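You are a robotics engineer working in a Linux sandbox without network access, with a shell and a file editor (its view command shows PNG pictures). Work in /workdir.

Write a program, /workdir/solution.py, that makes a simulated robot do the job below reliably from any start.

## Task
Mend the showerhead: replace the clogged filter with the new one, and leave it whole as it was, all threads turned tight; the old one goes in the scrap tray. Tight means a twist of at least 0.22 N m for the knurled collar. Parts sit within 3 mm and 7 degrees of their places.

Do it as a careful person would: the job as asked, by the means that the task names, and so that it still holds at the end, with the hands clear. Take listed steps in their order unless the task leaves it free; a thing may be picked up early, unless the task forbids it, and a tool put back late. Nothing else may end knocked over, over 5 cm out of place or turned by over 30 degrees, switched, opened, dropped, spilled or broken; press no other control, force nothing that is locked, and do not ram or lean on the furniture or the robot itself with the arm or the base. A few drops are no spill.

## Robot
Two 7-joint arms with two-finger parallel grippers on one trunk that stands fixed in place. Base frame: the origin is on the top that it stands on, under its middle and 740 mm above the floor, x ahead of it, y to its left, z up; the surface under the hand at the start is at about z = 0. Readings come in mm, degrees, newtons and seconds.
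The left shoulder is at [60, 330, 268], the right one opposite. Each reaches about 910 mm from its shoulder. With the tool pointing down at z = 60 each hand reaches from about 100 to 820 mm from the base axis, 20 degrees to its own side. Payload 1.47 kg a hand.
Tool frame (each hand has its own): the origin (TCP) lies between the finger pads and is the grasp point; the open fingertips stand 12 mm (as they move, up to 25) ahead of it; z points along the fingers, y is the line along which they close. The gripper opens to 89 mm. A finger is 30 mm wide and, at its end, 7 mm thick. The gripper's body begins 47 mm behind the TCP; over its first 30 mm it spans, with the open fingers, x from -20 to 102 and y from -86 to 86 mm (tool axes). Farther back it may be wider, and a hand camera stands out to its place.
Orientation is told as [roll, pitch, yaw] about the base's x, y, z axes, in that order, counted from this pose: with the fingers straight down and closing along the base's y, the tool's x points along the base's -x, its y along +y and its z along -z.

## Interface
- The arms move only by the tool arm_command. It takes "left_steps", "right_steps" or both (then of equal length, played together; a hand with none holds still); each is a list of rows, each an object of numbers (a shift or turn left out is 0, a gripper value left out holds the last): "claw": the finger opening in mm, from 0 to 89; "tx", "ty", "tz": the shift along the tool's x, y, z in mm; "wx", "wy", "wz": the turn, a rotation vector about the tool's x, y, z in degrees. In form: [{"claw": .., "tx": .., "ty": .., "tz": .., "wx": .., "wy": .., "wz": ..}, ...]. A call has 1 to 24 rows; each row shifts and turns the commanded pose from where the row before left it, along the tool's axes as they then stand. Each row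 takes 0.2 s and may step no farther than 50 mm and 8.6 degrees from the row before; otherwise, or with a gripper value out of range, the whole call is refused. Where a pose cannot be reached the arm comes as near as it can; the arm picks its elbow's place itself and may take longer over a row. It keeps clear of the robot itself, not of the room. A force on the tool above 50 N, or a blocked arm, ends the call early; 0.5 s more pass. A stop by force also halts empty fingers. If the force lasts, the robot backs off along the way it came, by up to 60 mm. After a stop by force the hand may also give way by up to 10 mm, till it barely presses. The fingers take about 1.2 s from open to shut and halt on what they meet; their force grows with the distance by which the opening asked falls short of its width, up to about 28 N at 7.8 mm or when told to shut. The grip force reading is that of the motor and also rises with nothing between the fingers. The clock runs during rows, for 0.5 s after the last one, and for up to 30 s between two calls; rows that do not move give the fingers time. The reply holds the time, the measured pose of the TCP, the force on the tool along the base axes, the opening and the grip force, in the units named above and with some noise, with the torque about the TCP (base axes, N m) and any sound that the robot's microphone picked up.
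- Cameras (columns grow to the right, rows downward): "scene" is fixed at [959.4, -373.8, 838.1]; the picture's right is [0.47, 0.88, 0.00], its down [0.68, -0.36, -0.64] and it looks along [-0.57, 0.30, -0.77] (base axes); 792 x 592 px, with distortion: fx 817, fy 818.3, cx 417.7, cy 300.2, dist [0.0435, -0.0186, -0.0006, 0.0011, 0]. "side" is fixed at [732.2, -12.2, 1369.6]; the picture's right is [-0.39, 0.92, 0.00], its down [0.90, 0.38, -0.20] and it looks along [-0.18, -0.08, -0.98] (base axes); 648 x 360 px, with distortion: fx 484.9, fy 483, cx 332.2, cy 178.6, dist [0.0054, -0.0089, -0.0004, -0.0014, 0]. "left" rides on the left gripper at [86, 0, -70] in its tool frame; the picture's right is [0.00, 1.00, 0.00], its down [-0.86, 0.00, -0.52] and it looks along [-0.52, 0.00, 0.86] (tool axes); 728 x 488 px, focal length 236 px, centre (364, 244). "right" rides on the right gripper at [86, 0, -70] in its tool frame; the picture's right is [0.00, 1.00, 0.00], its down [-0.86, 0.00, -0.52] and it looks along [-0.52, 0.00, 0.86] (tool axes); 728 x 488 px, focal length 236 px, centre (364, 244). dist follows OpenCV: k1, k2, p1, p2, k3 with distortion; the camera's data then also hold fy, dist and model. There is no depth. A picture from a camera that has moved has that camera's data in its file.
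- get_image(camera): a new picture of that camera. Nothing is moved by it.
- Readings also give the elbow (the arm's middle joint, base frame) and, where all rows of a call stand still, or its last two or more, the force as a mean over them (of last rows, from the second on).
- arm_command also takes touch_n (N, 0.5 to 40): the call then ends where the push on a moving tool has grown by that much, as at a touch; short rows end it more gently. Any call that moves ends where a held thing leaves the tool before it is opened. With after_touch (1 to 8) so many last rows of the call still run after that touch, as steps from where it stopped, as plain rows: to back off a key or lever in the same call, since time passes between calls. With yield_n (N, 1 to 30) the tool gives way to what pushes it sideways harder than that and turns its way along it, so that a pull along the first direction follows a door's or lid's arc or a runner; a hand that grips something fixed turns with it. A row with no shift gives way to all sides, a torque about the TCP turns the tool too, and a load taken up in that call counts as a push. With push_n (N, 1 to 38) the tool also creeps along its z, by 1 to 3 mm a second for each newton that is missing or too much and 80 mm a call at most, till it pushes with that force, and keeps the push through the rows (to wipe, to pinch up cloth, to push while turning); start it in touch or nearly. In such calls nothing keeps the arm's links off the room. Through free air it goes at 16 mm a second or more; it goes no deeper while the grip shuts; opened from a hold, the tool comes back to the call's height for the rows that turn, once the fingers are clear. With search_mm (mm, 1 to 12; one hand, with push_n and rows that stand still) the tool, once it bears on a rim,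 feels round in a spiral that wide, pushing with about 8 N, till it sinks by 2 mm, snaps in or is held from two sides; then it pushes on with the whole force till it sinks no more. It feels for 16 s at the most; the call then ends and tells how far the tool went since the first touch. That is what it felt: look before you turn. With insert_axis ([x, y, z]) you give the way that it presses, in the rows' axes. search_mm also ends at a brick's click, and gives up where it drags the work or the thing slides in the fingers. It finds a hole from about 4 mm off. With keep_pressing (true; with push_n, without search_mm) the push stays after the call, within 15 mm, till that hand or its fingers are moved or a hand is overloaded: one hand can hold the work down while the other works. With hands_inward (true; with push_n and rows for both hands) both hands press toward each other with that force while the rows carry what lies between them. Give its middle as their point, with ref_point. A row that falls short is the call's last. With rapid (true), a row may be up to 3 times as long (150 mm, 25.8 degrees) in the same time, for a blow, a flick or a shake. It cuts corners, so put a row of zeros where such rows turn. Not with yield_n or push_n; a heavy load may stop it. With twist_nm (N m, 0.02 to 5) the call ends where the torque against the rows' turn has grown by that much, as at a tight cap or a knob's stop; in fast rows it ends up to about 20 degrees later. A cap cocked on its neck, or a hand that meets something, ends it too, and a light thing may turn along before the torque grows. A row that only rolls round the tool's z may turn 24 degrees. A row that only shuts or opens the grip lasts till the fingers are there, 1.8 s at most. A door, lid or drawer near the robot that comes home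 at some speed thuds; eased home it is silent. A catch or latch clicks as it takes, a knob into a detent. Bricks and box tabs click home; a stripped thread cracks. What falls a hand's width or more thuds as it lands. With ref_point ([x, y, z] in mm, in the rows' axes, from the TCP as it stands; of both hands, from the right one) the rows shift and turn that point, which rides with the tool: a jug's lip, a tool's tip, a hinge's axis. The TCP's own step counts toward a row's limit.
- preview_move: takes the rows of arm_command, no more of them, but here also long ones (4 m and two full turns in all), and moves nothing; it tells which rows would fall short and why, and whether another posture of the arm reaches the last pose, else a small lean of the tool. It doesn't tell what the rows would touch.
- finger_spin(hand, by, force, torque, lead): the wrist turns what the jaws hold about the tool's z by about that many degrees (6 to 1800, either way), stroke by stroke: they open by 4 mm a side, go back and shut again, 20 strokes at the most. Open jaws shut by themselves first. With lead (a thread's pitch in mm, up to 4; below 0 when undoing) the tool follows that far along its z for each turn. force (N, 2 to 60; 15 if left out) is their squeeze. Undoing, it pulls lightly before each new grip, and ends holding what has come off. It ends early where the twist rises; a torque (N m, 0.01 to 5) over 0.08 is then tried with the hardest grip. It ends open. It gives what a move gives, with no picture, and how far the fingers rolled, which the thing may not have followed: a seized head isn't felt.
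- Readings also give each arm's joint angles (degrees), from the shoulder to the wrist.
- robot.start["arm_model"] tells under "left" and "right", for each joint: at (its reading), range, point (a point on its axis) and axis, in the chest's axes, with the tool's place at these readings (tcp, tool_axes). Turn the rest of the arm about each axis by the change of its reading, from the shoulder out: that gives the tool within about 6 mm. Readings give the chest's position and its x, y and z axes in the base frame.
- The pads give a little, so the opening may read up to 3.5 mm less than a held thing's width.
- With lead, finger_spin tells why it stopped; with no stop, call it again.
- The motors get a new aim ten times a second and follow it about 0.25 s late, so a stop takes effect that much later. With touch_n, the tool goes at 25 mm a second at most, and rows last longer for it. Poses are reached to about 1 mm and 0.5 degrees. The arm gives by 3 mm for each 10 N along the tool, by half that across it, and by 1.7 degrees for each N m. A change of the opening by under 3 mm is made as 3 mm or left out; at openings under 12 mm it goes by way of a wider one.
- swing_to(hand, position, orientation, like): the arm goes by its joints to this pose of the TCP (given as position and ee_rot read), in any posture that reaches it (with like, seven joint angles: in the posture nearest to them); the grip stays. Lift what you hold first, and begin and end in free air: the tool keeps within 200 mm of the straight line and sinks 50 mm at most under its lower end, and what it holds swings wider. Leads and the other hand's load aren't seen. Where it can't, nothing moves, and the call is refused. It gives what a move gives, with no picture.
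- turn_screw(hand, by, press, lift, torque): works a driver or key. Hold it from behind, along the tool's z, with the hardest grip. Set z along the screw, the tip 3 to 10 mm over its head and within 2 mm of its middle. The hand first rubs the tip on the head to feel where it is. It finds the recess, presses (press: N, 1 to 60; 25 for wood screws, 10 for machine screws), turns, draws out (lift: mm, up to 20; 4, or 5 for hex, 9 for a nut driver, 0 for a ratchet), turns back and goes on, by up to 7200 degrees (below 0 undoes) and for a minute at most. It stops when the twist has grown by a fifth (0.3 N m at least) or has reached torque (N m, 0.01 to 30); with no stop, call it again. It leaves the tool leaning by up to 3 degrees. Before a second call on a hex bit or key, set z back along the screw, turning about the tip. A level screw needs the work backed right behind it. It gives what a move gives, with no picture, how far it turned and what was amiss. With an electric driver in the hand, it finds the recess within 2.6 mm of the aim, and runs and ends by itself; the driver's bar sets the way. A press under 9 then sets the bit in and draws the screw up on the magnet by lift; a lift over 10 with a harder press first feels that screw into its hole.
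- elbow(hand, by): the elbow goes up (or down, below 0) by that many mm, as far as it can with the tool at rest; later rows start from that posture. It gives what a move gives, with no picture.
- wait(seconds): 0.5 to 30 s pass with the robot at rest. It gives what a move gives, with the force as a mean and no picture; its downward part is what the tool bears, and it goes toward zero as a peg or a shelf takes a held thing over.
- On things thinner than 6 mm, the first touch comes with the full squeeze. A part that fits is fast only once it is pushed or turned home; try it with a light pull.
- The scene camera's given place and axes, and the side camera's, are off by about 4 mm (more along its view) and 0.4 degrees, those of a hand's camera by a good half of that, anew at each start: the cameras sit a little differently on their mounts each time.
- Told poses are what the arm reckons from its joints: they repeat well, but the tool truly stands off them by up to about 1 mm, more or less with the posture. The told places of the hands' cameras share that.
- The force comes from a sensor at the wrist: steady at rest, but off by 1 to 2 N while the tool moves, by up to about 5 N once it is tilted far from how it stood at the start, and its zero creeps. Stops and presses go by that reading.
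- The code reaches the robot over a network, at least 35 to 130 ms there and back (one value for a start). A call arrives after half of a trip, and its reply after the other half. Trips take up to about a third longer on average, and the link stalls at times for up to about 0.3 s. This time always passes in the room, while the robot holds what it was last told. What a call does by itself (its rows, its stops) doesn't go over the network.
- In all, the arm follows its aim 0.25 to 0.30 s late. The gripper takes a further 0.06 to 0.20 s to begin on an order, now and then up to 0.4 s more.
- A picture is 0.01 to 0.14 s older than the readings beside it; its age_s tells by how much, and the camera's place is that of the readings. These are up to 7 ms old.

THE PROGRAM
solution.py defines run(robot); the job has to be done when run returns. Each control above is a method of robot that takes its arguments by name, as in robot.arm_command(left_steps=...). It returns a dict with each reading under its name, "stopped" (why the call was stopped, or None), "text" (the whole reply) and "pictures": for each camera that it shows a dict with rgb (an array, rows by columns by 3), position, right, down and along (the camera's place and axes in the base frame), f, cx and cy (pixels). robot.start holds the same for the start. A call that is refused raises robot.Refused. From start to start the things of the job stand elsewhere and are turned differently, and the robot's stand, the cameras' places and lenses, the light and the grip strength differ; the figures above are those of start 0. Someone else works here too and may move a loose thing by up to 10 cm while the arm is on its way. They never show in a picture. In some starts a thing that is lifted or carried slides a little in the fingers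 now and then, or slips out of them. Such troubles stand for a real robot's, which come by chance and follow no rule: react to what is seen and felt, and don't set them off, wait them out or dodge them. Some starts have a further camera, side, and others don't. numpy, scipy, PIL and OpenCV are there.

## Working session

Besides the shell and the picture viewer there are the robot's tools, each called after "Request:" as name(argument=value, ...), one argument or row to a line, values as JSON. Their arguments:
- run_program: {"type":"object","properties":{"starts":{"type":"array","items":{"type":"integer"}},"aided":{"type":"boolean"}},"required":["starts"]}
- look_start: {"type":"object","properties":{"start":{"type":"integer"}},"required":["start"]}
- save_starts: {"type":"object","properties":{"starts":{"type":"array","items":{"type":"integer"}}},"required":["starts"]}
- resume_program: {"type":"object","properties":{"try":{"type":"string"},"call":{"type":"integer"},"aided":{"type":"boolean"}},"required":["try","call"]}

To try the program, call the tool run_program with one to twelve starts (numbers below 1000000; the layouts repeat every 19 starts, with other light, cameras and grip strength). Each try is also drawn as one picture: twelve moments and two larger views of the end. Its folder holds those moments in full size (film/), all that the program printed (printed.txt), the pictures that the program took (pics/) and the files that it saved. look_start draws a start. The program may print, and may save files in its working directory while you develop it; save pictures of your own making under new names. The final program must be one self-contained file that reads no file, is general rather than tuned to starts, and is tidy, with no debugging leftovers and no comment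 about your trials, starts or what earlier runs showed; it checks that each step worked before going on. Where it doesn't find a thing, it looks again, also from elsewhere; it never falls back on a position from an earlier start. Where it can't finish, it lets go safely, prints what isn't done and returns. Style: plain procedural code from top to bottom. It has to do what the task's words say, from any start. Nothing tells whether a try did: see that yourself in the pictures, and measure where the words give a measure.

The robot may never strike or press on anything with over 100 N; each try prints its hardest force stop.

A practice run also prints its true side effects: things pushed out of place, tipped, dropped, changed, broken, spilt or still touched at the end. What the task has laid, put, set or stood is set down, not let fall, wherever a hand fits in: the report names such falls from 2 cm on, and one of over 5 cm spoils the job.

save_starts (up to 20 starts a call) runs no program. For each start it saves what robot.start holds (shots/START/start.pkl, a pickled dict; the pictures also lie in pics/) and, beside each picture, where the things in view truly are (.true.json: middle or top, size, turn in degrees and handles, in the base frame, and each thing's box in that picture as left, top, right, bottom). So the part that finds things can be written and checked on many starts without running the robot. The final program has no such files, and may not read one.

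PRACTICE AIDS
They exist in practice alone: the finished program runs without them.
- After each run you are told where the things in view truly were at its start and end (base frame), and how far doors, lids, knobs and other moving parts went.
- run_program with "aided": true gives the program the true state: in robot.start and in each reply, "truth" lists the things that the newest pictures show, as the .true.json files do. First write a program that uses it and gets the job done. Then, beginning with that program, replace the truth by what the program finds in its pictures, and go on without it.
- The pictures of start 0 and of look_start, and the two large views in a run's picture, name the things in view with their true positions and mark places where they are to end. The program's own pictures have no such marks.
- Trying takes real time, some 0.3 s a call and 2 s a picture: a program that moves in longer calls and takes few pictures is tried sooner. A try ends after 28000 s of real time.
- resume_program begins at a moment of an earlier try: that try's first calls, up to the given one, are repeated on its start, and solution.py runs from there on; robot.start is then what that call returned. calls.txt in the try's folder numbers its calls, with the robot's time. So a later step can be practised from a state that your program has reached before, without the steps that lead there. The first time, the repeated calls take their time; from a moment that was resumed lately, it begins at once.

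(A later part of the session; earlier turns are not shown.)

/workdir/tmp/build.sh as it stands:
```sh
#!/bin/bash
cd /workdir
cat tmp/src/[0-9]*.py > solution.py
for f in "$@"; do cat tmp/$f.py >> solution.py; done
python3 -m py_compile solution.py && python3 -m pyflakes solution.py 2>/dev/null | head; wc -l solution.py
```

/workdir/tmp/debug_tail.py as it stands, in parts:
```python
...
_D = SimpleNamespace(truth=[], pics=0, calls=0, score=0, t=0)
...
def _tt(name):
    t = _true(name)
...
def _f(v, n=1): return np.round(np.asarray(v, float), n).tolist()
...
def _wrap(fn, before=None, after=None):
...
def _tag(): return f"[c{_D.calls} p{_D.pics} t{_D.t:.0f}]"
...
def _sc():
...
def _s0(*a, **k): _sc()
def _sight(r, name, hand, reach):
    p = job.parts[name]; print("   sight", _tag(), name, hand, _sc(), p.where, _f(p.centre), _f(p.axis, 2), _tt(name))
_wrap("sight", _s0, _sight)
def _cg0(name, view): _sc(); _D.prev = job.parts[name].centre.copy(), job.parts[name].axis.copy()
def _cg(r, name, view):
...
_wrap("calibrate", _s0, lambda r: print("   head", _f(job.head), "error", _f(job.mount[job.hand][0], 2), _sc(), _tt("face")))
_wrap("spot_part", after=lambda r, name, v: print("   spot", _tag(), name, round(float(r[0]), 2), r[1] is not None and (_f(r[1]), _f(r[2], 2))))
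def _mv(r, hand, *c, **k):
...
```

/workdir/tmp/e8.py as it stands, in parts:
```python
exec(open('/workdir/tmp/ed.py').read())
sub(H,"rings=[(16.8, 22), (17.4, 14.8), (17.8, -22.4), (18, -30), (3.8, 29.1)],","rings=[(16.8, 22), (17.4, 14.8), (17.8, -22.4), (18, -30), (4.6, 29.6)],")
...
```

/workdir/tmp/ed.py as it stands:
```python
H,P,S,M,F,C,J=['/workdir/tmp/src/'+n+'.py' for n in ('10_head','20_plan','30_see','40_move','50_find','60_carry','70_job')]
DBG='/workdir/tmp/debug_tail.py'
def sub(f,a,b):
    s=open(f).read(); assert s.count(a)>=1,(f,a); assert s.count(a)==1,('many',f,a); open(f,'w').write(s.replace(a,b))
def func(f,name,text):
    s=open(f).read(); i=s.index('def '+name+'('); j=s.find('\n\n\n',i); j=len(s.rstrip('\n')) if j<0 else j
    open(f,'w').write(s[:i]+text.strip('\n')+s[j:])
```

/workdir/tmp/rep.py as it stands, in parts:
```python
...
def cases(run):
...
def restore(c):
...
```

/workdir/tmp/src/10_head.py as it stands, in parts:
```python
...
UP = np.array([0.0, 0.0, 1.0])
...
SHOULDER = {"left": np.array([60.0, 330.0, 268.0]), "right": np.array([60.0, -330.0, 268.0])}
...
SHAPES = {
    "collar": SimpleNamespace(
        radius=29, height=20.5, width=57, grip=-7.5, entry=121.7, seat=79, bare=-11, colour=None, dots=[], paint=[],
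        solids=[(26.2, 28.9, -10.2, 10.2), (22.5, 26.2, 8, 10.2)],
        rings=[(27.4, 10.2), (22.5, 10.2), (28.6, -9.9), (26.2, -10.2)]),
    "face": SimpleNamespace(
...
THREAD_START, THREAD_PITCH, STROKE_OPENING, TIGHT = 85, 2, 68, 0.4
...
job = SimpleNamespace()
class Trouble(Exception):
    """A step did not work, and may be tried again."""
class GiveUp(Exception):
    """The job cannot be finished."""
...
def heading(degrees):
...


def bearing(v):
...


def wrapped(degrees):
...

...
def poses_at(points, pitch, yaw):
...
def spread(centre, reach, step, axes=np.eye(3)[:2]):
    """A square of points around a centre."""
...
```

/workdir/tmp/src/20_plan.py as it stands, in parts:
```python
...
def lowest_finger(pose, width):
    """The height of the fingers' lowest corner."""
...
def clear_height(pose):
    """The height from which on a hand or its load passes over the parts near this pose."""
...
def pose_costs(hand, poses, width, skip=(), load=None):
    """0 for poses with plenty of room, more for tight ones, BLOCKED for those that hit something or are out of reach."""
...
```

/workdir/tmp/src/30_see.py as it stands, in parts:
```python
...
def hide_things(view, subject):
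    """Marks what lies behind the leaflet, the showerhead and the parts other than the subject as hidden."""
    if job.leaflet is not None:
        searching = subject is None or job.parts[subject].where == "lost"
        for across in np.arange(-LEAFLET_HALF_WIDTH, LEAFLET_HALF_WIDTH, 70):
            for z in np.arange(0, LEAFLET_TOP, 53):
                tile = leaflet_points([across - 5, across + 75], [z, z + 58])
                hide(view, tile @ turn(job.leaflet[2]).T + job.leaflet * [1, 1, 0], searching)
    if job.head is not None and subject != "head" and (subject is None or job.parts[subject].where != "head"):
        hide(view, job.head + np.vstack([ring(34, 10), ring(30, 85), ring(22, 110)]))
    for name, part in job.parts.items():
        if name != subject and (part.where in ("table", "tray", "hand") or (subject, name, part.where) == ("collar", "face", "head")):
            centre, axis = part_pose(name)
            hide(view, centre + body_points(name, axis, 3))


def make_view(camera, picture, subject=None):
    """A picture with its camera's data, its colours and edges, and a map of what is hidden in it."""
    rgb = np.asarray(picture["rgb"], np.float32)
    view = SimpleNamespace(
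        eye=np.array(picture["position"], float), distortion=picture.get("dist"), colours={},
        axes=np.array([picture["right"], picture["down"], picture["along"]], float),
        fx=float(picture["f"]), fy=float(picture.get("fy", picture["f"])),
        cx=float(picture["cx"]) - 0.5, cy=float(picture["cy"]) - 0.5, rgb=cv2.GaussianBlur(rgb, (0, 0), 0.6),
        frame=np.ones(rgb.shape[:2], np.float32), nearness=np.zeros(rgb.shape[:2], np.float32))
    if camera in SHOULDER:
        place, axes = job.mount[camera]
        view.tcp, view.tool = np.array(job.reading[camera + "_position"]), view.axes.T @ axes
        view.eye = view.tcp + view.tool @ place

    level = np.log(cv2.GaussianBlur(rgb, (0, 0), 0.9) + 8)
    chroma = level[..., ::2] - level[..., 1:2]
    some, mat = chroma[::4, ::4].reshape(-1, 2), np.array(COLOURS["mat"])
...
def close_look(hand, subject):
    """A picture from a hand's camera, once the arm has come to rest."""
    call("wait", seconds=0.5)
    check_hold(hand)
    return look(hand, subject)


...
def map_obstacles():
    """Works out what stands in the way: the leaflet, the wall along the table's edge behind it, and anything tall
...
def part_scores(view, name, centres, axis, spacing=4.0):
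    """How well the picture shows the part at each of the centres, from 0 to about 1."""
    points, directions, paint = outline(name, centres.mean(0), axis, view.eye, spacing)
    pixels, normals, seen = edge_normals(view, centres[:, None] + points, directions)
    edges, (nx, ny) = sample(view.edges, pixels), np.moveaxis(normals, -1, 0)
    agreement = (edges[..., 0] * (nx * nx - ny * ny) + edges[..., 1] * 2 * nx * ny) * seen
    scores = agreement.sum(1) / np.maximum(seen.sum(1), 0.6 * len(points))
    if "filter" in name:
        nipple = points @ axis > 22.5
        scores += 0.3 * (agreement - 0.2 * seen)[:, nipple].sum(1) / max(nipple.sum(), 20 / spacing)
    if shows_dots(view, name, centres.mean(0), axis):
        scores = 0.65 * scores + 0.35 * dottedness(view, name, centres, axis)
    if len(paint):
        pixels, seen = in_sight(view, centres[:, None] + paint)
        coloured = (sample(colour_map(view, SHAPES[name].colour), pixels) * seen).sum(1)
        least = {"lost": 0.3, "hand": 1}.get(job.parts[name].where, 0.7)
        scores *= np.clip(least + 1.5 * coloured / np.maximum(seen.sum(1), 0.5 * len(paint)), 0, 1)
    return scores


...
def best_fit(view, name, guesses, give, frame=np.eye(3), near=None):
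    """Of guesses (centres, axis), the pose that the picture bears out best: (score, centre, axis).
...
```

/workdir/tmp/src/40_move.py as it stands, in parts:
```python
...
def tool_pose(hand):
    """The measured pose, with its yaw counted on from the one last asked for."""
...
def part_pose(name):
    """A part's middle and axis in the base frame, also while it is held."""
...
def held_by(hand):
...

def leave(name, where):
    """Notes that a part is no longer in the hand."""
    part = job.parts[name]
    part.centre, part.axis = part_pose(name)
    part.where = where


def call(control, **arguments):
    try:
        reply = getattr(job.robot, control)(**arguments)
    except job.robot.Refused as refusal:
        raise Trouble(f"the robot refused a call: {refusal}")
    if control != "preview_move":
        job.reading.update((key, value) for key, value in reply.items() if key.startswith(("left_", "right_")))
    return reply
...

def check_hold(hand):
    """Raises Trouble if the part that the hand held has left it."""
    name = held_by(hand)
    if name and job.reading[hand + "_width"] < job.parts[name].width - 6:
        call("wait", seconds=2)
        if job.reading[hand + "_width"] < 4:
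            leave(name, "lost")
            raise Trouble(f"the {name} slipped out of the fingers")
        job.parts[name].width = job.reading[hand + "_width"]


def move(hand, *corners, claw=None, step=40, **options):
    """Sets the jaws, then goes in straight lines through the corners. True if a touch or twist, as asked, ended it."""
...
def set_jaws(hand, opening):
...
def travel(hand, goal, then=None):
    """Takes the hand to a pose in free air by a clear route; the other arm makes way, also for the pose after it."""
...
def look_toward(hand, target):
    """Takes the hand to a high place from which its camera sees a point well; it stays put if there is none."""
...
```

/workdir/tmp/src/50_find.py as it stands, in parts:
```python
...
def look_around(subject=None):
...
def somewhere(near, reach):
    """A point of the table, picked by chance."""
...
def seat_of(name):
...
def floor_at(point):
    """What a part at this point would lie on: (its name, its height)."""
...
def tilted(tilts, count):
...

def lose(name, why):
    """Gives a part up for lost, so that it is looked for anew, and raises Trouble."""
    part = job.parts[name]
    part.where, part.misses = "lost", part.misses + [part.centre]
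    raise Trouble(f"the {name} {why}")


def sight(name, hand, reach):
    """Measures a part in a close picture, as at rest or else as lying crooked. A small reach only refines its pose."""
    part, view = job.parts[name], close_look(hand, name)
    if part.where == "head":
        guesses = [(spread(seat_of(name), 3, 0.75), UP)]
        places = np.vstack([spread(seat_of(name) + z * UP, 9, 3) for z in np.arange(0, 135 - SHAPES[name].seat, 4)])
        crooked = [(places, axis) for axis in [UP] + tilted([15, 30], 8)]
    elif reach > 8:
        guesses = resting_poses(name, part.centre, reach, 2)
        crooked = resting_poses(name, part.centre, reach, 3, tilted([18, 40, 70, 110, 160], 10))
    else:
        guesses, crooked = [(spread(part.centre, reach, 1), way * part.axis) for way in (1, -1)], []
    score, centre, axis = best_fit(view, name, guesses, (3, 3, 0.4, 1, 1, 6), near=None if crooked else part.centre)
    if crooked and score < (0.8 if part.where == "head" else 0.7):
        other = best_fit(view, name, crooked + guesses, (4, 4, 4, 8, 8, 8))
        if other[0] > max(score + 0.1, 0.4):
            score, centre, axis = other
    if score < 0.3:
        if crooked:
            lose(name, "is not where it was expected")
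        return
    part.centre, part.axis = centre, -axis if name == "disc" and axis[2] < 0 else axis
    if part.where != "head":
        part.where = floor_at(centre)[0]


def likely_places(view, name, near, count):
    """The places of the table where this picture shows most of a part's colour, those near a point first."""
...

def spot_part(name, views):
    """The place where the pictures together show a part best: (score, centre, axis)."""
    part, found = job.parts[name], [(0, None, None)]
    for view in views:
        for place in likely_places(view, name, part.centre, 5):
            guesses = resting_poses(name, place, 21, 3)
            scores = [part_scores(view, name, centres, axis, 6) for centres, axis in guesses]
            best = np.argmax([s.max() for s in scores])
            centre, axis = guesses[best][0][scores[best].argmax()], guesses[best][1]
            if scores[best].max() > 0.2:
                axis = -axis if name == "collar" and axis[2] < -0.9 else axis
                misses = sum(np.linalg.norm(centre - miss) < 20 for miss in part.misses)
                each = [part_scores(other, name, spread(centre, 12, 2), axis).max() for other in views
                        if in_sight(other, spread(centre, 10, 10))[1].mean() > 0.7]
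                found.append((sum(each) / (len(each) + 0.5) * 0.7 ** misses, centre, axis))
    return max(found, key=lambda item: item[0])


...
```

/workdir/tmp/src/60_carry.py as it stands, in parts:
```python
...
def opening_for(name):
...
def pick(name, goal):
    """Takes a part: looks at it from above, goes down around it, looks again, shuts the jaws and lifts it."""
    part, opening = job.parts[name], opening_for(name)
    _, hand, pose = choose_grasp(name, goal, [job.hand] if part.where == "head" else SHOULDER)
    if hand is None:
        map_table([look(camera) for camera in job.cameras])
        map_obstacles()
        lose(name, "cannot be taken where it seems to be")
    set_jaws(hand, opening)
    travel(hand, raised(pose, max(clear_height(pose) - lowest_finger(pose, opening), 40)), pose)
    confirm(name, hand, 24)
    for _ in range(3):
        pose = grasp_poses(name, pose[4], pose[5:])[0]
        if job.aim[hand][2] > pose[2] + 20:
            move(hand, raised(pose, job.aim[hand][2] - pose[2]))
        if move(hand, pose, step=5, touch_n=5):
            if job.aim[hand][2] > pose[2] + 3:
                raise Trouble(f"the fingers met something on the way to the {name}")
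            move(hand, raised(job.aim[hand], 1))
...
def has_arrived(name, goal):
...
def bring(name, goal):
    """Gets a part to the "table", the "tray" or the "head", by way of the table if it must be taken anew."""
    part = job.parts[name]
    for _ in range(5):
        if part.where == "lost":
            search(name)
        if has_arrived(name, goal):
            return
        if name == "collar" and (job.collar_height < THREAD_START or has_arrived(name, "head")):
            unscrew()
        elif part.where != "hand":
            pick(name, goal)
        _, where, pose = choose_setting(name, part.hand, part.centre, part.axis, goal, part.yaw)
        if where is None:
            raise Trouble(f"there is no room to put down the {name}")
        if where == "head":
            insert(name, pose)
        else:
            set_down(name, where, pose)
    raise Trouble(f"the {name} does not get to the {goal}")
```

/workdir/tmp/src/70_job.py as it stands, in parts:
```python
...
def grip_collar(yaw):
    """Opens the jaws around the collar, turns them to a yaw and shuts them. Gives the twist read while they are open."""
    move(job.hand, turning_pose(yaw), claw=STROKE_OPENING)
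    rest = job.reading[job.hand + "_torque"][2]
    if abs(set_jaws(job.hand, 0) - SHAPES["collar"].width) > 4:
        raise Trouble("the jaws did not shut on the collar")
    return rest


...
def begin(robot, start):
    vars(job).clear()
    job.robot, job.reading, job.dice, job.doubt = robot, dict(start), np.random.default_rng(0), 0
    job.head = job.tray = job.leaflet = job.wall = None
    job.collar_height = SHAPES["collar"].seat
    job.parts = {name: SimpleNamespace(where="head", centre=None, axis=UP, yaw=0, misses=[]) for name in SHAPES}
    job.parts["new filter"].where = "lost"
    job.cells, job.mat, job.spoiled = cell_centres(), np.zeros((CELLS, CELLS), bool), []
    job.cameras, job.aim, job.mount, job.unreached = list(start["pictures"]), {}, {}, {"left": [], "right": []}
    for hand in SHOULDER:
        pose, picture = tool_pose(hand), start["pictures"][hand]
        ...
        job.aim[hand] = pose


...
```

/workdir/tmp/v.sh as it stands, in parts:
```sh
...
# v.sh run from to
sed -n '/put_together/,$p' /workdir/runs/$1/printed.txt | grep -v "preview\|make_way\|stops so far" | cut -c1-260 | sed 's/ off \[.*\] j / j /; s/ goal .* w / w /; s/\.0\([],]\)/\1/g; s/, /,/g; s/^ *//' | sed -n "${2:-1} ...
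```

```bash
cd /workdir; grep -H -E "slipped|has slid|has turned|lies otherwise|not where it was|been moved" runs/0{1[5-9],2}*/printed.txt | awk -F: '{print $1": "$3}' | sed 's#runs/##; s#/printed.txt##' | sort | uniq -c | head -60; ls runs/027_start15/pics | grep png | sed -n 13,26p | tr '\n' ' '
```

```text
      7 017_start0:  the face has turned in the fingers.
      1 017_start0:  the face slipped out of the fingers.
      6 017_start0:  the new filter has turned in the fingers.
      5 017_start0:  the old filter has slid in the fingers.
      1 017_start2:  the collar has slid in the fingers.
      1 017_start2:  the disc has slid in the fingers.
      1 017_start2:  the face has slid in the fingers.
      2 017_start2:  the face has turned in the fingers.
      4 017_start2:  the old filter has slid in the fingers.
      4 021_start0:  the new filter has turned in the fingers.
      1 021_start0:  the old filter has slid in the fingers.
      2 021_start2:  the new filter has turned in the fingers.
      1 022_start3:  the new filter is not where it was expected.
      1 022_start4:  the face has slid in the fingers.
      1 022_start6:  the disc slipped out of the fingers.
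      1 024_start10:  the collar has slid in the fingers.
      1 024_start10:  the collar is not where it was expected.
      2 024_start10:  the collar slipped out of the fingers.
      1 024_start1:  the disc slipped out of the fingers.
      1 024_start1:  the new filter is not where it was expected.
      2 025_start10:  the collar has turned in the fingers.
      6 025_start10:  the collar lies otherwise than was thought.
      1 025_start10:  the collar slipped out of the fingers.
      1 026_start11:  the collar has slid in the fingers.
      3 026_start11:  the collar lies otherwise than was thought.
      1 026_start11:  the face lies otherwise than was thought.
      3 026_start11:  the new filter lies otherwise than was thought.
      1 026_start12:  the face lies otherwise than was thought.
      1 026_start14:  the collar is not where it was expected.
      3 026_start14:  the collar lies otherwise than was thought.
      1 026_start14:  the collar slipped out of the fingers.
      1 027_start13:  the collar lies otherwise than was thought.
      3 027_start13:  the disc lies otherwise than was thought.
      1 027_start13:  the face lies otherwise than was thought.
      1 027_start13:  the new filter is not where it was expected.
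      2 027_start13:  the new filter lies otherwise than was thought.
      1 027_start15:  the collar slipped out of the fingers.
      1 027_start15:  the face has slid in the fingers.
      1 027_start15:  the new filter is not where it was expected.
      1 027_start16:  putting the showerhead together with the new filter.
     39 027_start16:  the new filter lies otherwise than was thought.
025_right.png 029_right.png 032_right.png 036_right.png 040_right.png 101_scene.png 102_right.png 103_left.png 104_side.png 110_right.png 120_right.png 126_right.png 131_right.png 138_right.png 
```

```bash
cd /workdir; python3 - <<'EOF'
import cv2,numpy as np,glob
d='runs/027_start15/pics/'
fs=[glob.glob(d+f'{n:03d}_*.png')[0] for n in (79,80,87,96)]
print(fs)
ims=[cv2.resize(cv2.imread(f),(728,488)) for f in fs]
cv2.imwrite('tmp/a.png',np.vstack([np.hstack(ims[:2]),np.hstack(ims[2:])]))
EOF
```

```text
Traceback (most recent call last):
  File "<stdin>", line 3, in <module>
IndexError: list index out of range
```

View /workdir/tmp/a.png

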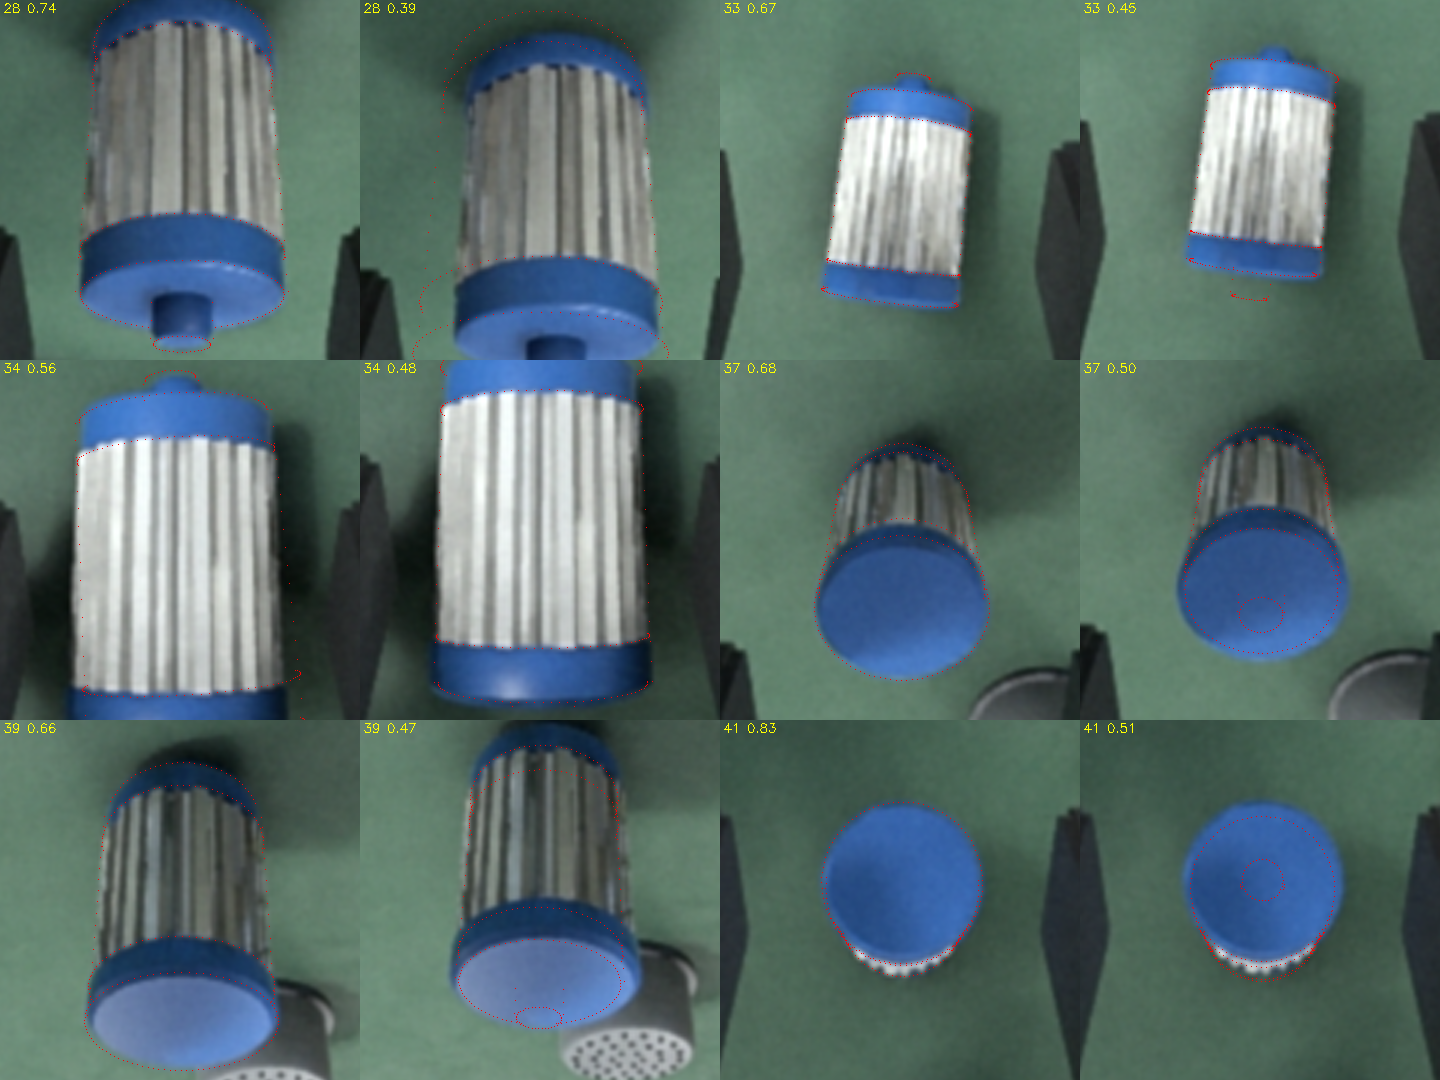

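```bash
cd /workdir; python3 - <<'EOF'
import cv2,numpy as np,glob
d='runs/027_start15/pics/'
fs=[glob.glob(d+f'{n:03d}_*.png')[0] for n in (101,102,110,120)]
ims=[cv2.resize(cv2.imread(f),(728,488)) for f in fs]
cv2.imwrite('tmp/a.png',np.vstack([np.hstack(ims[:2]),np.hstack(ims[2:])]))
EOF
for r in 017_start0 022_start6 024_start10 024_start1 025_start10 026_start14; do echo "### $r"; grep -B3 -A3 "slipped" runs/$r/printed.txt | sed 's/ off \[.*\] j .*//; s/ goal .* w / w /; s/\.0\([],]\)/\1/g; s/, /,/g; s/^ *//' | cut -c1-170; done
```

```text
### 017_start0
travel [c88 p16 t210] right [399,-196,110,0,0,-230]
grip  [c89 p17 t210] face [0.13,0.21] in hand [-0.5,-0,20.1] 0.2 change [0,0,0] -> [399.1,-195.8,90.2] TRUE [398,-196,15] tilt 0 yaw 16.0
Trouble: something lies on the place.
Trouble: the face slipped out of the fingers.
spot [c95 p21 t215] face 0.58 ([401,-193,15.2],[0,0,1])
== [c95 p21 t215] bring ['disc','table'] cpu 37
travel [c98 p21 t228] right [399,-75,162,0,0,130]
### 022_start6
move [c110 p19 t232] False [175.5,-0.2,122.8,0.2,0.1,60.1] w 54.1 
travel [c114 p19 t239] left [271,145,101,0,0,60]
grip  [c116 p20 t240] disc [0.82,0.82] in hand [-0.6,0,21.8] 0.1 change [-1,0,0.5] -> [271.6,144.4,79.3] TRUE [272,144,80] tilt 0 yaw -90.0
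Trouble: the disc slipped out of the fingers.
spot [c124 p24 t251] disc 0.41 ([276,152,4.5],[0,0,1])
== [c124 p24 t251] bring ['old filter','tray'] cpu 38
travel [c127 p24 t261] left [175,0,150,0,0,60]
### 024_start10
sight [c226 p46 t404] collar right [0.62] table [439.5,-213.5,10.2] [0,0,1] TRUE [439,-214,10] tilt 0 yaw 126.0
move [c228 p46 t410] False [439.2,-213.2,24,0.1,0.1,-110.1] w 76.4 
sight [c230 p47 t411] collar right [0.73] table [439.4,-213.5,10.4] [0,0,1] TRUE [439,-214,10] tilt 0 yaw 126.0
Trouble: the collar slipped out of the fingers.
spot [c240 p51 t421] collar 0.57 ([412,-188,10.2],[0,0,1])
travel [c243 p51 t433] right [412,-188,92,0,0,-50]
sight [c245 p52 t434] collar right [0.63] table [412.2,-189.7,10.2] [0,0,1] TRUE [412,-194,10] tilt 180 yaw -112.0
--
grip  [c891 p187 t1476] collar [0.53,0.54] in hand [0.1,0.4,14.2] 0.3 change [-0.1,0,0.1] -> [399.5,-30.2,138.1] TRUE [400,-31,138] tilt 180 yaw 165.0
sight [c893 p188 t1479] face right [0.78,0.79] head [400.6,-75.5,96.1] [0,-0,1] TRUE [400,-75,96] tilt 0 yaw 13.0
move [c895 p188 t1484] True [402,-77.3,135.9,-0.1,0.2,-270.2] w 56.0 [401.6,-77.5,121.7]
Trouble: the collar slipped out of the fingers.
spot [c903 p192 t1492] collar 0.57 ([399,-196,10.2],[0,0,1])
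travel [c906 p192 t1504] right [399,-196,92,0,0,-300]
sight [c908 p193 t1506] collar right [0.73] table [401.2,-196,10.2] [-0,-0,1] TRUE [401,-197,10] tilt 180 yaw 165.0
### 024_start1
move [c107 p19 t220] False [275,-250.3,121.9,0,0,120] w 54.0 
travel [c111 p19 t228] left [299,-34,100,0,0,140]
grip  [c113 p20 t229] disc [0.86,0.86] in hand [-0.5,0.1,21.2] 0.3 change [-0.9,0.1,0.9] -> [298.5,-33.3,78.5] TRUE [299,-33,78] tilt 0 yaw -70.0
Trouble: the disc slipped out of the fingers.
spot [c121 p24 t239] disc 0.73 ([298,-35,4.5],[0,0,1])
== [c121 p24 t239] bring ['old filter','tray'] cpu 40
travel [c124 p24 t251] left [275,-246,155,0,30,90]
### 025_start10
move [c169 p37 t696] False [327.8,-192.8,24.8,-0.2,-0.3,-245] w 76.4 
sight [c171 p38 t697] collar right [0.85] table [327.9,-193.5,10.4] [0,-0.01,1] TRUE [328,-193,10] tilt 0 yaw 91.0
extra: arm_command {'heard': 'thud'}
Trouble: the collar slipped out of the fingers.
spot [c181 p42 t708] collar 0.47 ([343,-113,10.2],[0,0,1])
travel [c184 p42 t720] right [343,-114,148,0,-15,-290]
sight [c186 p43 t722] collar right [0.66] table [344.4,-112.1,10.2] [-0,-0,1] TRUE [346,-112,15] tilt 11 yaw 124.0
### 026_start14
sight [c782 p144 t1277] collar right [0.5,0.5] table [271.2,-20.7,28.8] [-0.39,0.92,0.01] TRUE [271,-21,28] tilt 90 yaw 23.0
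move [c784 p144 t1284] False [270.6,-20.8,41,-0.4,-0.1,-66.8] w 76.4 
sight [c786 p145 t1285] collar right [0.69] table [271.1,-21.1,28.6] [-0.39,0.92,0.01] TRUE [271,-21,28] tilt 90 yaw 23.0
Trouble: the collar slipped out of the fingers.
spot [c795 p149 t1293] collar 0.53 ([255,21,10.2],[0,0,1])
travel [c798 p149 t1304] right [255,20,148,0,15,-67]
sight [c800 p150 t1305] collar right [0.67,0.75] table [250.6,19.8,10.2] [0,0,1] TRUE [251,21,14] tilt 171 yaw -18.0
```

View /workdir/tmp/a.png

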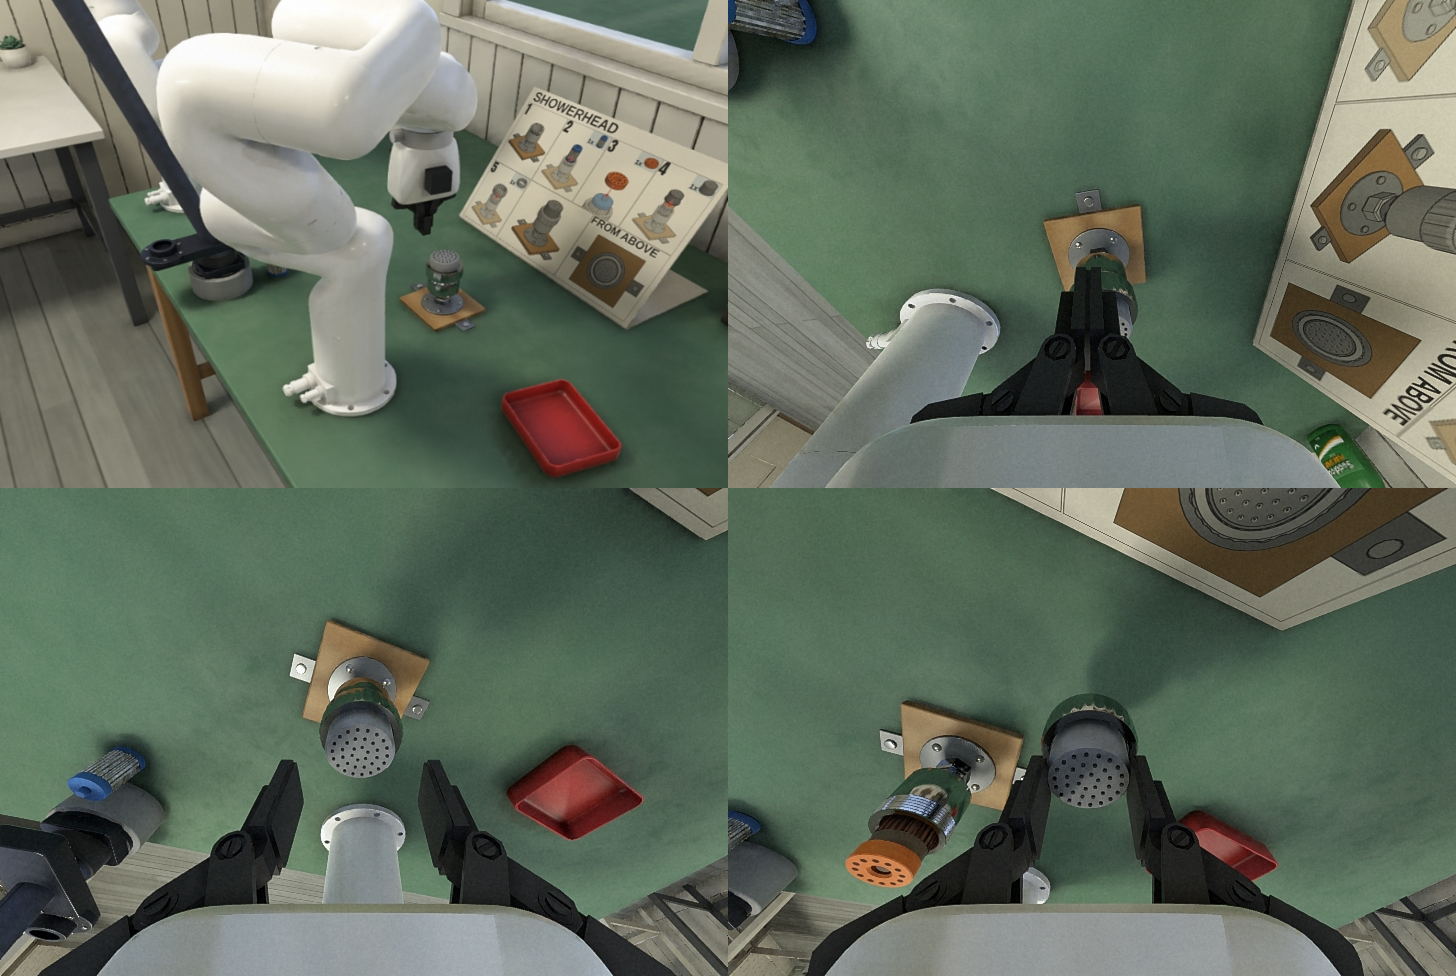

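```bash
cd /workdir; cat > tmp/t_pres.py <<'EOF'
exec(open('/workdir/tmp/rep.py').read())
import collections
def head_fit(view,name):
    guesses = [(spread(seat_of(name), 3, 0.75), UP)]
    places = np.vstack([spread(seat_of(name) + z * UP, 9, 3) for z in np.arange(0, 135 - SHAPES[name].seat, 4)])
    crooked = [(places, axis) for axis in [UP] + tilted([15, 30], 8)]
    a=best_fit(view, name, guesses, (3, 3, 0.4, 1, 1, 6))
    b=best_fit(view, name, crooked + guesses, (4, 4, 4, 8, 8, 8))
    return round(float(a[0]),2), round(float(b[0]),2)
res=collections.defaultdict(list)
for run in sys.argv[1:]:
  for c in cases(run):
    st=c['state']; hand=c['hand']
    if st['head'] is None or c['pic']<14 or c['pic']>70: continue
    pos=np.array(st['reading'][hand+'_position'])
    if np.linalg.norm((pos-st['head'])[:2])>20 or pos[2]<140 or any(p.where=='hand' for p in st['parts'].values()): continue
    inhead=[n for n in ('collar','face','disc','old filter','new filter') if st['parts'][n].where=='head']
    if run=='027_start15' and c['pic']==18: inhead=['collar']+inhead
    top=inhead[0] if inhead else None
    above={'face':'collar','disc':'face','old filter':'disc','new filter':'disc',None:'new filter','collar':None}[top]
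    for name,present in ((top,1),(above,0)):
        if name is None: continue
        c2=dict(c,subject=name,state=copy.deepcopy(st)); c2['state']['parts'][name].where='head'; c2['state']['parts'][name].axis=UP
        c2['state']['parts'][name].centre=st['head']+SHAPES[name].seat*UP
        if top=='collar' and name=='collar' and c['pic']==18: c2['state']['collar_height']=85
        if name=='collar' and not present: c2['state']['collar_height']=85
        v=restore(c2)
        res[name,present].append(head_fit(v,name))
for k in sorted(res): print(k,' '.join(f'{a}/{b}' for a,b in res[k]))
EOF
python3 tmp/t_pres.py 027_start16 027_start15 027_start13 026_start11 026_start12 026_start14 024_start1 024_start4 024_start6 024_start8 024_start9
```

```text
('collar', 0) 0.35/0.41 0.36/0.39 0.33/0.38 0.43/0.51 0.29/0.49 0.37/0.4 0.3/0.38 0.35/0.39 0.41/0.5 0.44/0.54 0.39/0.48
('collar', 1) 0.69/0.7 0.49/0.52 0.61/0.73 0.62/0.66 0.54/0.58 0.6/0.66 0.65/0.72 0.63/0.7
('disc', 0) 0.3/0.54 0.23/0.49 0.11/0.32 0.3/0.56 0.22/0.55 0.26/0.48 0.22/0.48 0.4/0.69 0.24/0.55 0.15/0.37 0.21/0.58 0.25/0.57
('disc', 1) 0.93/0.93 0.93/0.93 0.93/0.93 0.91/0.91 0.95/0.95 0.92/0.92 0.91/0.91 0.92/0.92 0.92/0.92 0.95/0.95 0.94/0.95
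('face', 0) 0.3/0.42 0.21/0.4 0.34/0.47 0.39/0.49 0.38/0.49 0.26/0.4 0.27/0.35 0.48/0.48 0.28/0.48 0.35/0.48 0.33/0.44
('face', 1) 0.85/0.87 0.83/0.83 0.84/0.86 0.85/0.86 0.78/0.78 0.86/0.86 0.79/0.79 0.85/0.85 0.89/0.89 0.85/0.85 0.85/0.86
('new filter', 1) 0.84/0.85
('old filter', 1) 0.87/0.89 0.81/0.82 0.9/0.91 0.81/0.83 0.85/0.88 0.79/0.81 0.84/0.89 0.91/0.93 0.71/0.72 0.8/0.86 0.87/0.92
```

```bash
cd /workdir; cat > tmp/e9.py <<'EOF'
exec(open('/workdir/tmp/ed.py').read())
func(M,'leave','''
def leave(name, where):
    """Notes that a part is no longer in the hand."""
    part = job.parts[name]
    part.centre, part.axis = part_pose(name)
    part.where, part.misses, part.searches = where, [], 0


def lose(name, why):
    """Gives a part up for lost, so that it is looked for anew, and raises Trouble."""
    part = job.parts[name]
    part.where, part.misses = "lost", part.misses + [part.centre]
    raise Trouble(f"the {name} {why}")
''')
s=open(F).read(); i=s.index('def lose('); j=s.index('def sight('); open(F,'w').write(s[:i]+s[j:])
func(M,'check_hold','''
def check_hold(hand):
    """Raises Trouble if the part that the hand held has left it; low down, the jaws may have shut on another one."""
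    name, pose = held_by(hand), tool_pose(hand)
    if name and job.reading[hand + "_width"] < job.parts[name].width - 6:
        call("wait", seconds=2)
        width = job.parts[name].width = job.reading[hand + "_width"]
        if width < 4 or lowest_finger(pose, width) < clear_height(pose) - 12:
            leave(name, "lost")
            set_jaws(hand, opening_for(name))
            lose(name, "slipped out of the fingers")
''')
sub(F,'''def sight(name, hand, reach):
    """Measures a part in a close picture, as at rest or else as lying crooked. A small reach only refines its pose."""
    part, view = job.parts[name], close_look(hand, name)
''','''def sight(name, hand, reach, least=0.3):
    """Measures a part in a close picture, as at rest or else as lying crooked; it is lost if it scores below least.

    A small reach only refines its pose.
    """
    part, view = job.parts[name], close_look(hand, name)
    view.wary = least > 0.3
''')
sub(F,"    if score < 0.3:\n        if crooked:","    if score < least:\n        if crooked:")
sub(S,'''        least = {"lost": 0.3, "hand": 1}.get(job.parts[name].where, 0.7)
''','''        least = 0.3 if view.wary else 1 if job.parts[name].where == "hand" else 0.7
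''')
sub(S,'''        searching = subject is None or job.parts[subject].where == "lost"
''','')
sub(S,"job.leaflet * [1, 1, 0], searching)","job.leaflet * [1, 1, 0], view.wary)")
sub(S,'''    """A picture with its camera's data, its colours and edges, and a map of what is hidden in it."""
''','''    """A picture with its camera's data, its colours and edges, and a map of what is hidden in it.

    A wary view is one for a search: in it, a part must show its colour, and the leaflet's pictures do not count.
    """
''')
sub(S,"nearness=np.zeros(rgb.shape[:2], np.float32))","nearness=np.zeros(rgb.shape[:2], np.float32),\n        wary=subject is None or job.parts[subject].where == \"lost\")")
sub(S,'''    if job.head is not None and subject != "head" and (subject is None''','''    if job.head is not None and (subject is None''')
sub(F,"def spot_part(name, views):","def spot_part(name, views, near):")
sub(F,"likely_places(view, name, part.centre, 5)","likely_places(view, name, near, 5)")
func(F,'search','''
def inspect(name, least):
    """Whether a part shows, to a hand that goes close above it, at the place where it is taken to be."""
    part, yaws, options = job.parts[name], np.arange(0, 360, 20), []
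    for hand in [job.hand] if part.where == "head" else SHOULDER:
        for ahead, up in ((0, 25), (0, 80), (60, 50)):
            poses = poses_at(part.centre + ahead * heading(yaws), 0, yaws)
            poses[:, 2] = clear_height(poses) + up
            costs = pose_costs(hand, poses, 76) + (ahead + up) / 10 + 2 * (hand != job.hand)
            costs += abs(wrapped(yaws - job.aim[hand][5] - 100 * (part.searches - 1))) / 60
            costs += abs(wrapped(yaws - bearing(part.centre - job.head) - 180)) / 30 * (poses[:, 2] > 128 + up - 1)
            options.append((costs.min(), hand, poses[costs.argmin()]))
    _, hand, pose = min(options, key=lambda option: option[0])
    try:
        set_jaws(hand, 76)
        travel(hand, pose)
        sight(name, hand, 24, least)
    except Trouble:
        part.where = "lost"
    return part.where != "lost"


def search(name):
    """Looks for a lost part, on the showerhead and on the table, from new places each time, until it shows."""
    part = job.parts[name]
    near = part.misses[0] if part.misses else None
    while part.searches < 12:
        attempt, part.searches = part.searches, part.searches + 1
        if attempt % 4 < 2 and part.misses and np.linalg.norm((near - job.head)[:2]) < 150:
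            part.where, part.centre, part.axis = "head", seat_of(name), UP
            if inspect(name, 0.4 if name == "collar" and attempt % 4 else 0.6):
                return
        for hand in SHOULDER if attempt else ():
            look_toward(hand, somewhere(job.head if near is None else near, 60 * attempt))
        score, centre, axis = spot_part(name, look_around(name), near)
        if score > (0.3 if attempt < 3 else 0.22):
            part.where, part.centre, part.axis = floor_at(centre)[0], centre, axis
            if not part.misses or inspect(name, 0.45 if attempt < 6 else 0.35):
                return map_obstacles()
    raise GiveUp(f"the {name} was not found")
''')
sub(F,'''            costs += abs(wrapped(yaws - bearing(part.centre - job.head) - 180)) / 30 * (poses[:, 2] > 128 + up - 1)
''','''            if part.where != "head" and clear_height(part.centre) > 100:
                costs += abs(wrapped(yaws - bearing(job.head - part.centre))) / 30
''')
sub(C,'''        set_jaws(hand, opening)
        raise Trouble(f"the jaws did not shut on the {name}")
''','''        set_jaws(hand, opening)
        lose(name, "was not between the jaws")
''')
sub(J,'''        raise Trouble("the jaws did not shut on the collar")
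''','''        lose("collar", "was not between the jaws")
''')
sub(C,'''(job.collar_height < THREAD_START or has_arrived(name, "head")):''','''part.where == "head" and part.centre[2] < THREAD_START + 9:''')
sub(J,'''    job.parts = {name: SimpleNamespace(where="head", centre=None, axis=UP, yaw=0, misses=[]) for name in SHAPES}
''','''    job.parts = {name: SimpleNamespace(where="head", centre=None, axis=UP, yaw=0, misses=[], searches=0)
                 for name in SHAPES}
''')
sub(J,"job.head = job.tray = job.leaflet = job.wall = None","job.hand = job.head = job.tray = job.leaflet = job.wall = None")
sub(DBG,"def _sight(r, name, hand, reach):","def _sight(r, name, hand, reach, least=0):")
sub(DBG,"after=lambda r, name, v: print(\"   spot\"","after=lambda r, name, v, near: print(\"   spot\"")
sub(DBG,'_wrap("sight", _s0, _sight)','''_wrap("sight", _s0, _sight)
_wrap("lose", lambda name, why: print("   LOSE", _tag(), name, why, _sc(), _f(job.parts[name].centre), _tt(name)))''')
EOF
python3 tmp/e9.py
cat > tmp/slip_tail.py <<'EOF'


# ================================================================ practice only: let held parts slip at random moments
_rng = np.random.default_rng(int(_time.time()))
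_D.slips, SLIPS, CHANCE = 0, 4, 0.13
_call0 = call
def call(control, **k):
    if _D.calls > 800 and not getattr(_D, "cut", 0):
        _D.cut = 1; raise GiveUp("too many calls")
    for hand in SHOULDER:
        name, rows = held_by(hand), k.get(hand + "_steps")
        if control == "arm_command" and name and rows and len(rows) > 1 and "claw" not in rows[0] and _D.slips < SLIPS and _rng.random() < CHANCE:
            n = int(_rng.integers(1, len(rows) + 1))
            z = part_pose(name)[0][2] - sum(r.get("tz", 0) for r in rows[:n])
            rest = SHAPES[name].seat + 6 * (name == "collar") if np.linalg.norm((part_pose(name)[0] - job.head)[:2]) < 20 else SHAPES[name].height / 2
            if z > rest + 10 or not k.get("touch_n") and abs(job.aim[hand][4]) > 5:
                _D.slips += 1
                rows = [dict(r) for r in rows[:n]]; rows[-1]["claw"] = job.parts[name].width + 8
                _call0(control, **{**k, hand + "_steps": rows})
                reply = _call0(control, **{hand + "_steps": [{"claw": 0.0}]})
                print("TEST SLIP", _tag(), name, _f(part_pose(name)[0], 0), "pitch", round(tool_pose(hand)[4]), "w", job.reading[hand + "_width"])
                return {**reply, "stopped": "the held thing left the tool"}
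    return _call0(control, **k)
EOF
cat > tmp/s.sh <<'EOF'
#!/bin/bash
# slips and troubles only
for d in "$@"; do echo "#### $d"; grep -E "Trouble|TEST|LOSE|Stopped|Traceback|Error|END|tight|not clear|spot|stopped|hardest" /workdir/runs/$d/printed.txt | grep -v "Trouble: the .* \(slipped\|is not where\|was not between\)" | awk '!/hardest/ || !seen[$0]++' | sed 's/\.0\([],]\)/\1/g; s/, /,/g; s/^ *//; s/ p[0-9]* t[0-9]*\]/]/' | grep -v "LOSE.*slipped.*XXX" | cut -c1-150; done
EOF
chmod +x tmp/s.sh; tmp/build.sh debug_tail slip_tail; sed -i 's/c2\[.state.\]\[.parts.\]\[name\].axis=UP/&/; s/        v=restore(c2)/        v=restore(c2); v.wary=True/' tmp/t_pres.py; python3 tmp/t_pres.py 027_start16 027_start15 027_start13 026_start11 026_start12 026_start14 024_start1 024_start4 024_start6 024_start8 024_start9
```

```text
1712 solution.py
('collar', 0) 0.35/0.41 0.36/0.39 0.33/0.38 0.43/0.51 0.29/0.49 0.37/0.4 0.3/0.38 0.35/0.39 0.41/0.5 0.44/0.54 0.39/0.48
('collar', 1) 0.69/0.7 0.49/0.52 0.61/0.73 0.62/0.66 0.54/0.58 0.6/0.66 0.65/0.72 0.63/0.7
('disc', 0) 0.17/0.29 0.12/0.24 0.05/0.14 0.16/0.29 0.11/0.29 0.14/0.28 0.11/0.25 0.23/0.35 0.12/0.3 0.07/0.2 0.11/0.33 0.13/0.32
('disc', 1) 0.93/0.93 0.93/0.93 0.93/0.93 0.91/0.91 0.65/0.68 0.92/0.92 0.91/0.91 0.92/0.92 0.9/0.89 0.57/0.58 0.65/0.65
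('face', 0) 0.15/0.22 0.09/0.19 0.17/0.23 0.19/0.25 0.18/0.25 0.12/0.19 0.19/0.18 0.25/0.23 0.13/0.23 0.14/0.29 0.15/0.21
('face', 1) 0.85/0.87 0.83/0.83 0.84/0.86 0.85/0.86 0.78/0.78 0.86/0.86 0.79/0.79 0.85/0.85 0.89/0.89 0.85/0.85 0.85/0.86
('new filter', 1) 0.84/0.85
('old filter', 1) 0.87/0.89 0.81/0.82 0.9/0.91 0.81/0.83 0.85/0.88 0.79/0.81 0.84/0.89 0.91/0.93 0.71/0.72 0.8/0.86 0.87/0.92
```

```bash
cd /workdir; python3 - <<'EOF'
exec(open('/workdir/tmp/ed.py').read())
sub(F,'''0.4 if name == "collar" and attempt % 4 else 0.6''','''0.6 if name == "collar" and attempt % 4 == 0 else 0.42''')
EOF
tmp/build.sh debug_tail slip_tail
```

```text
1712 solution.py
```

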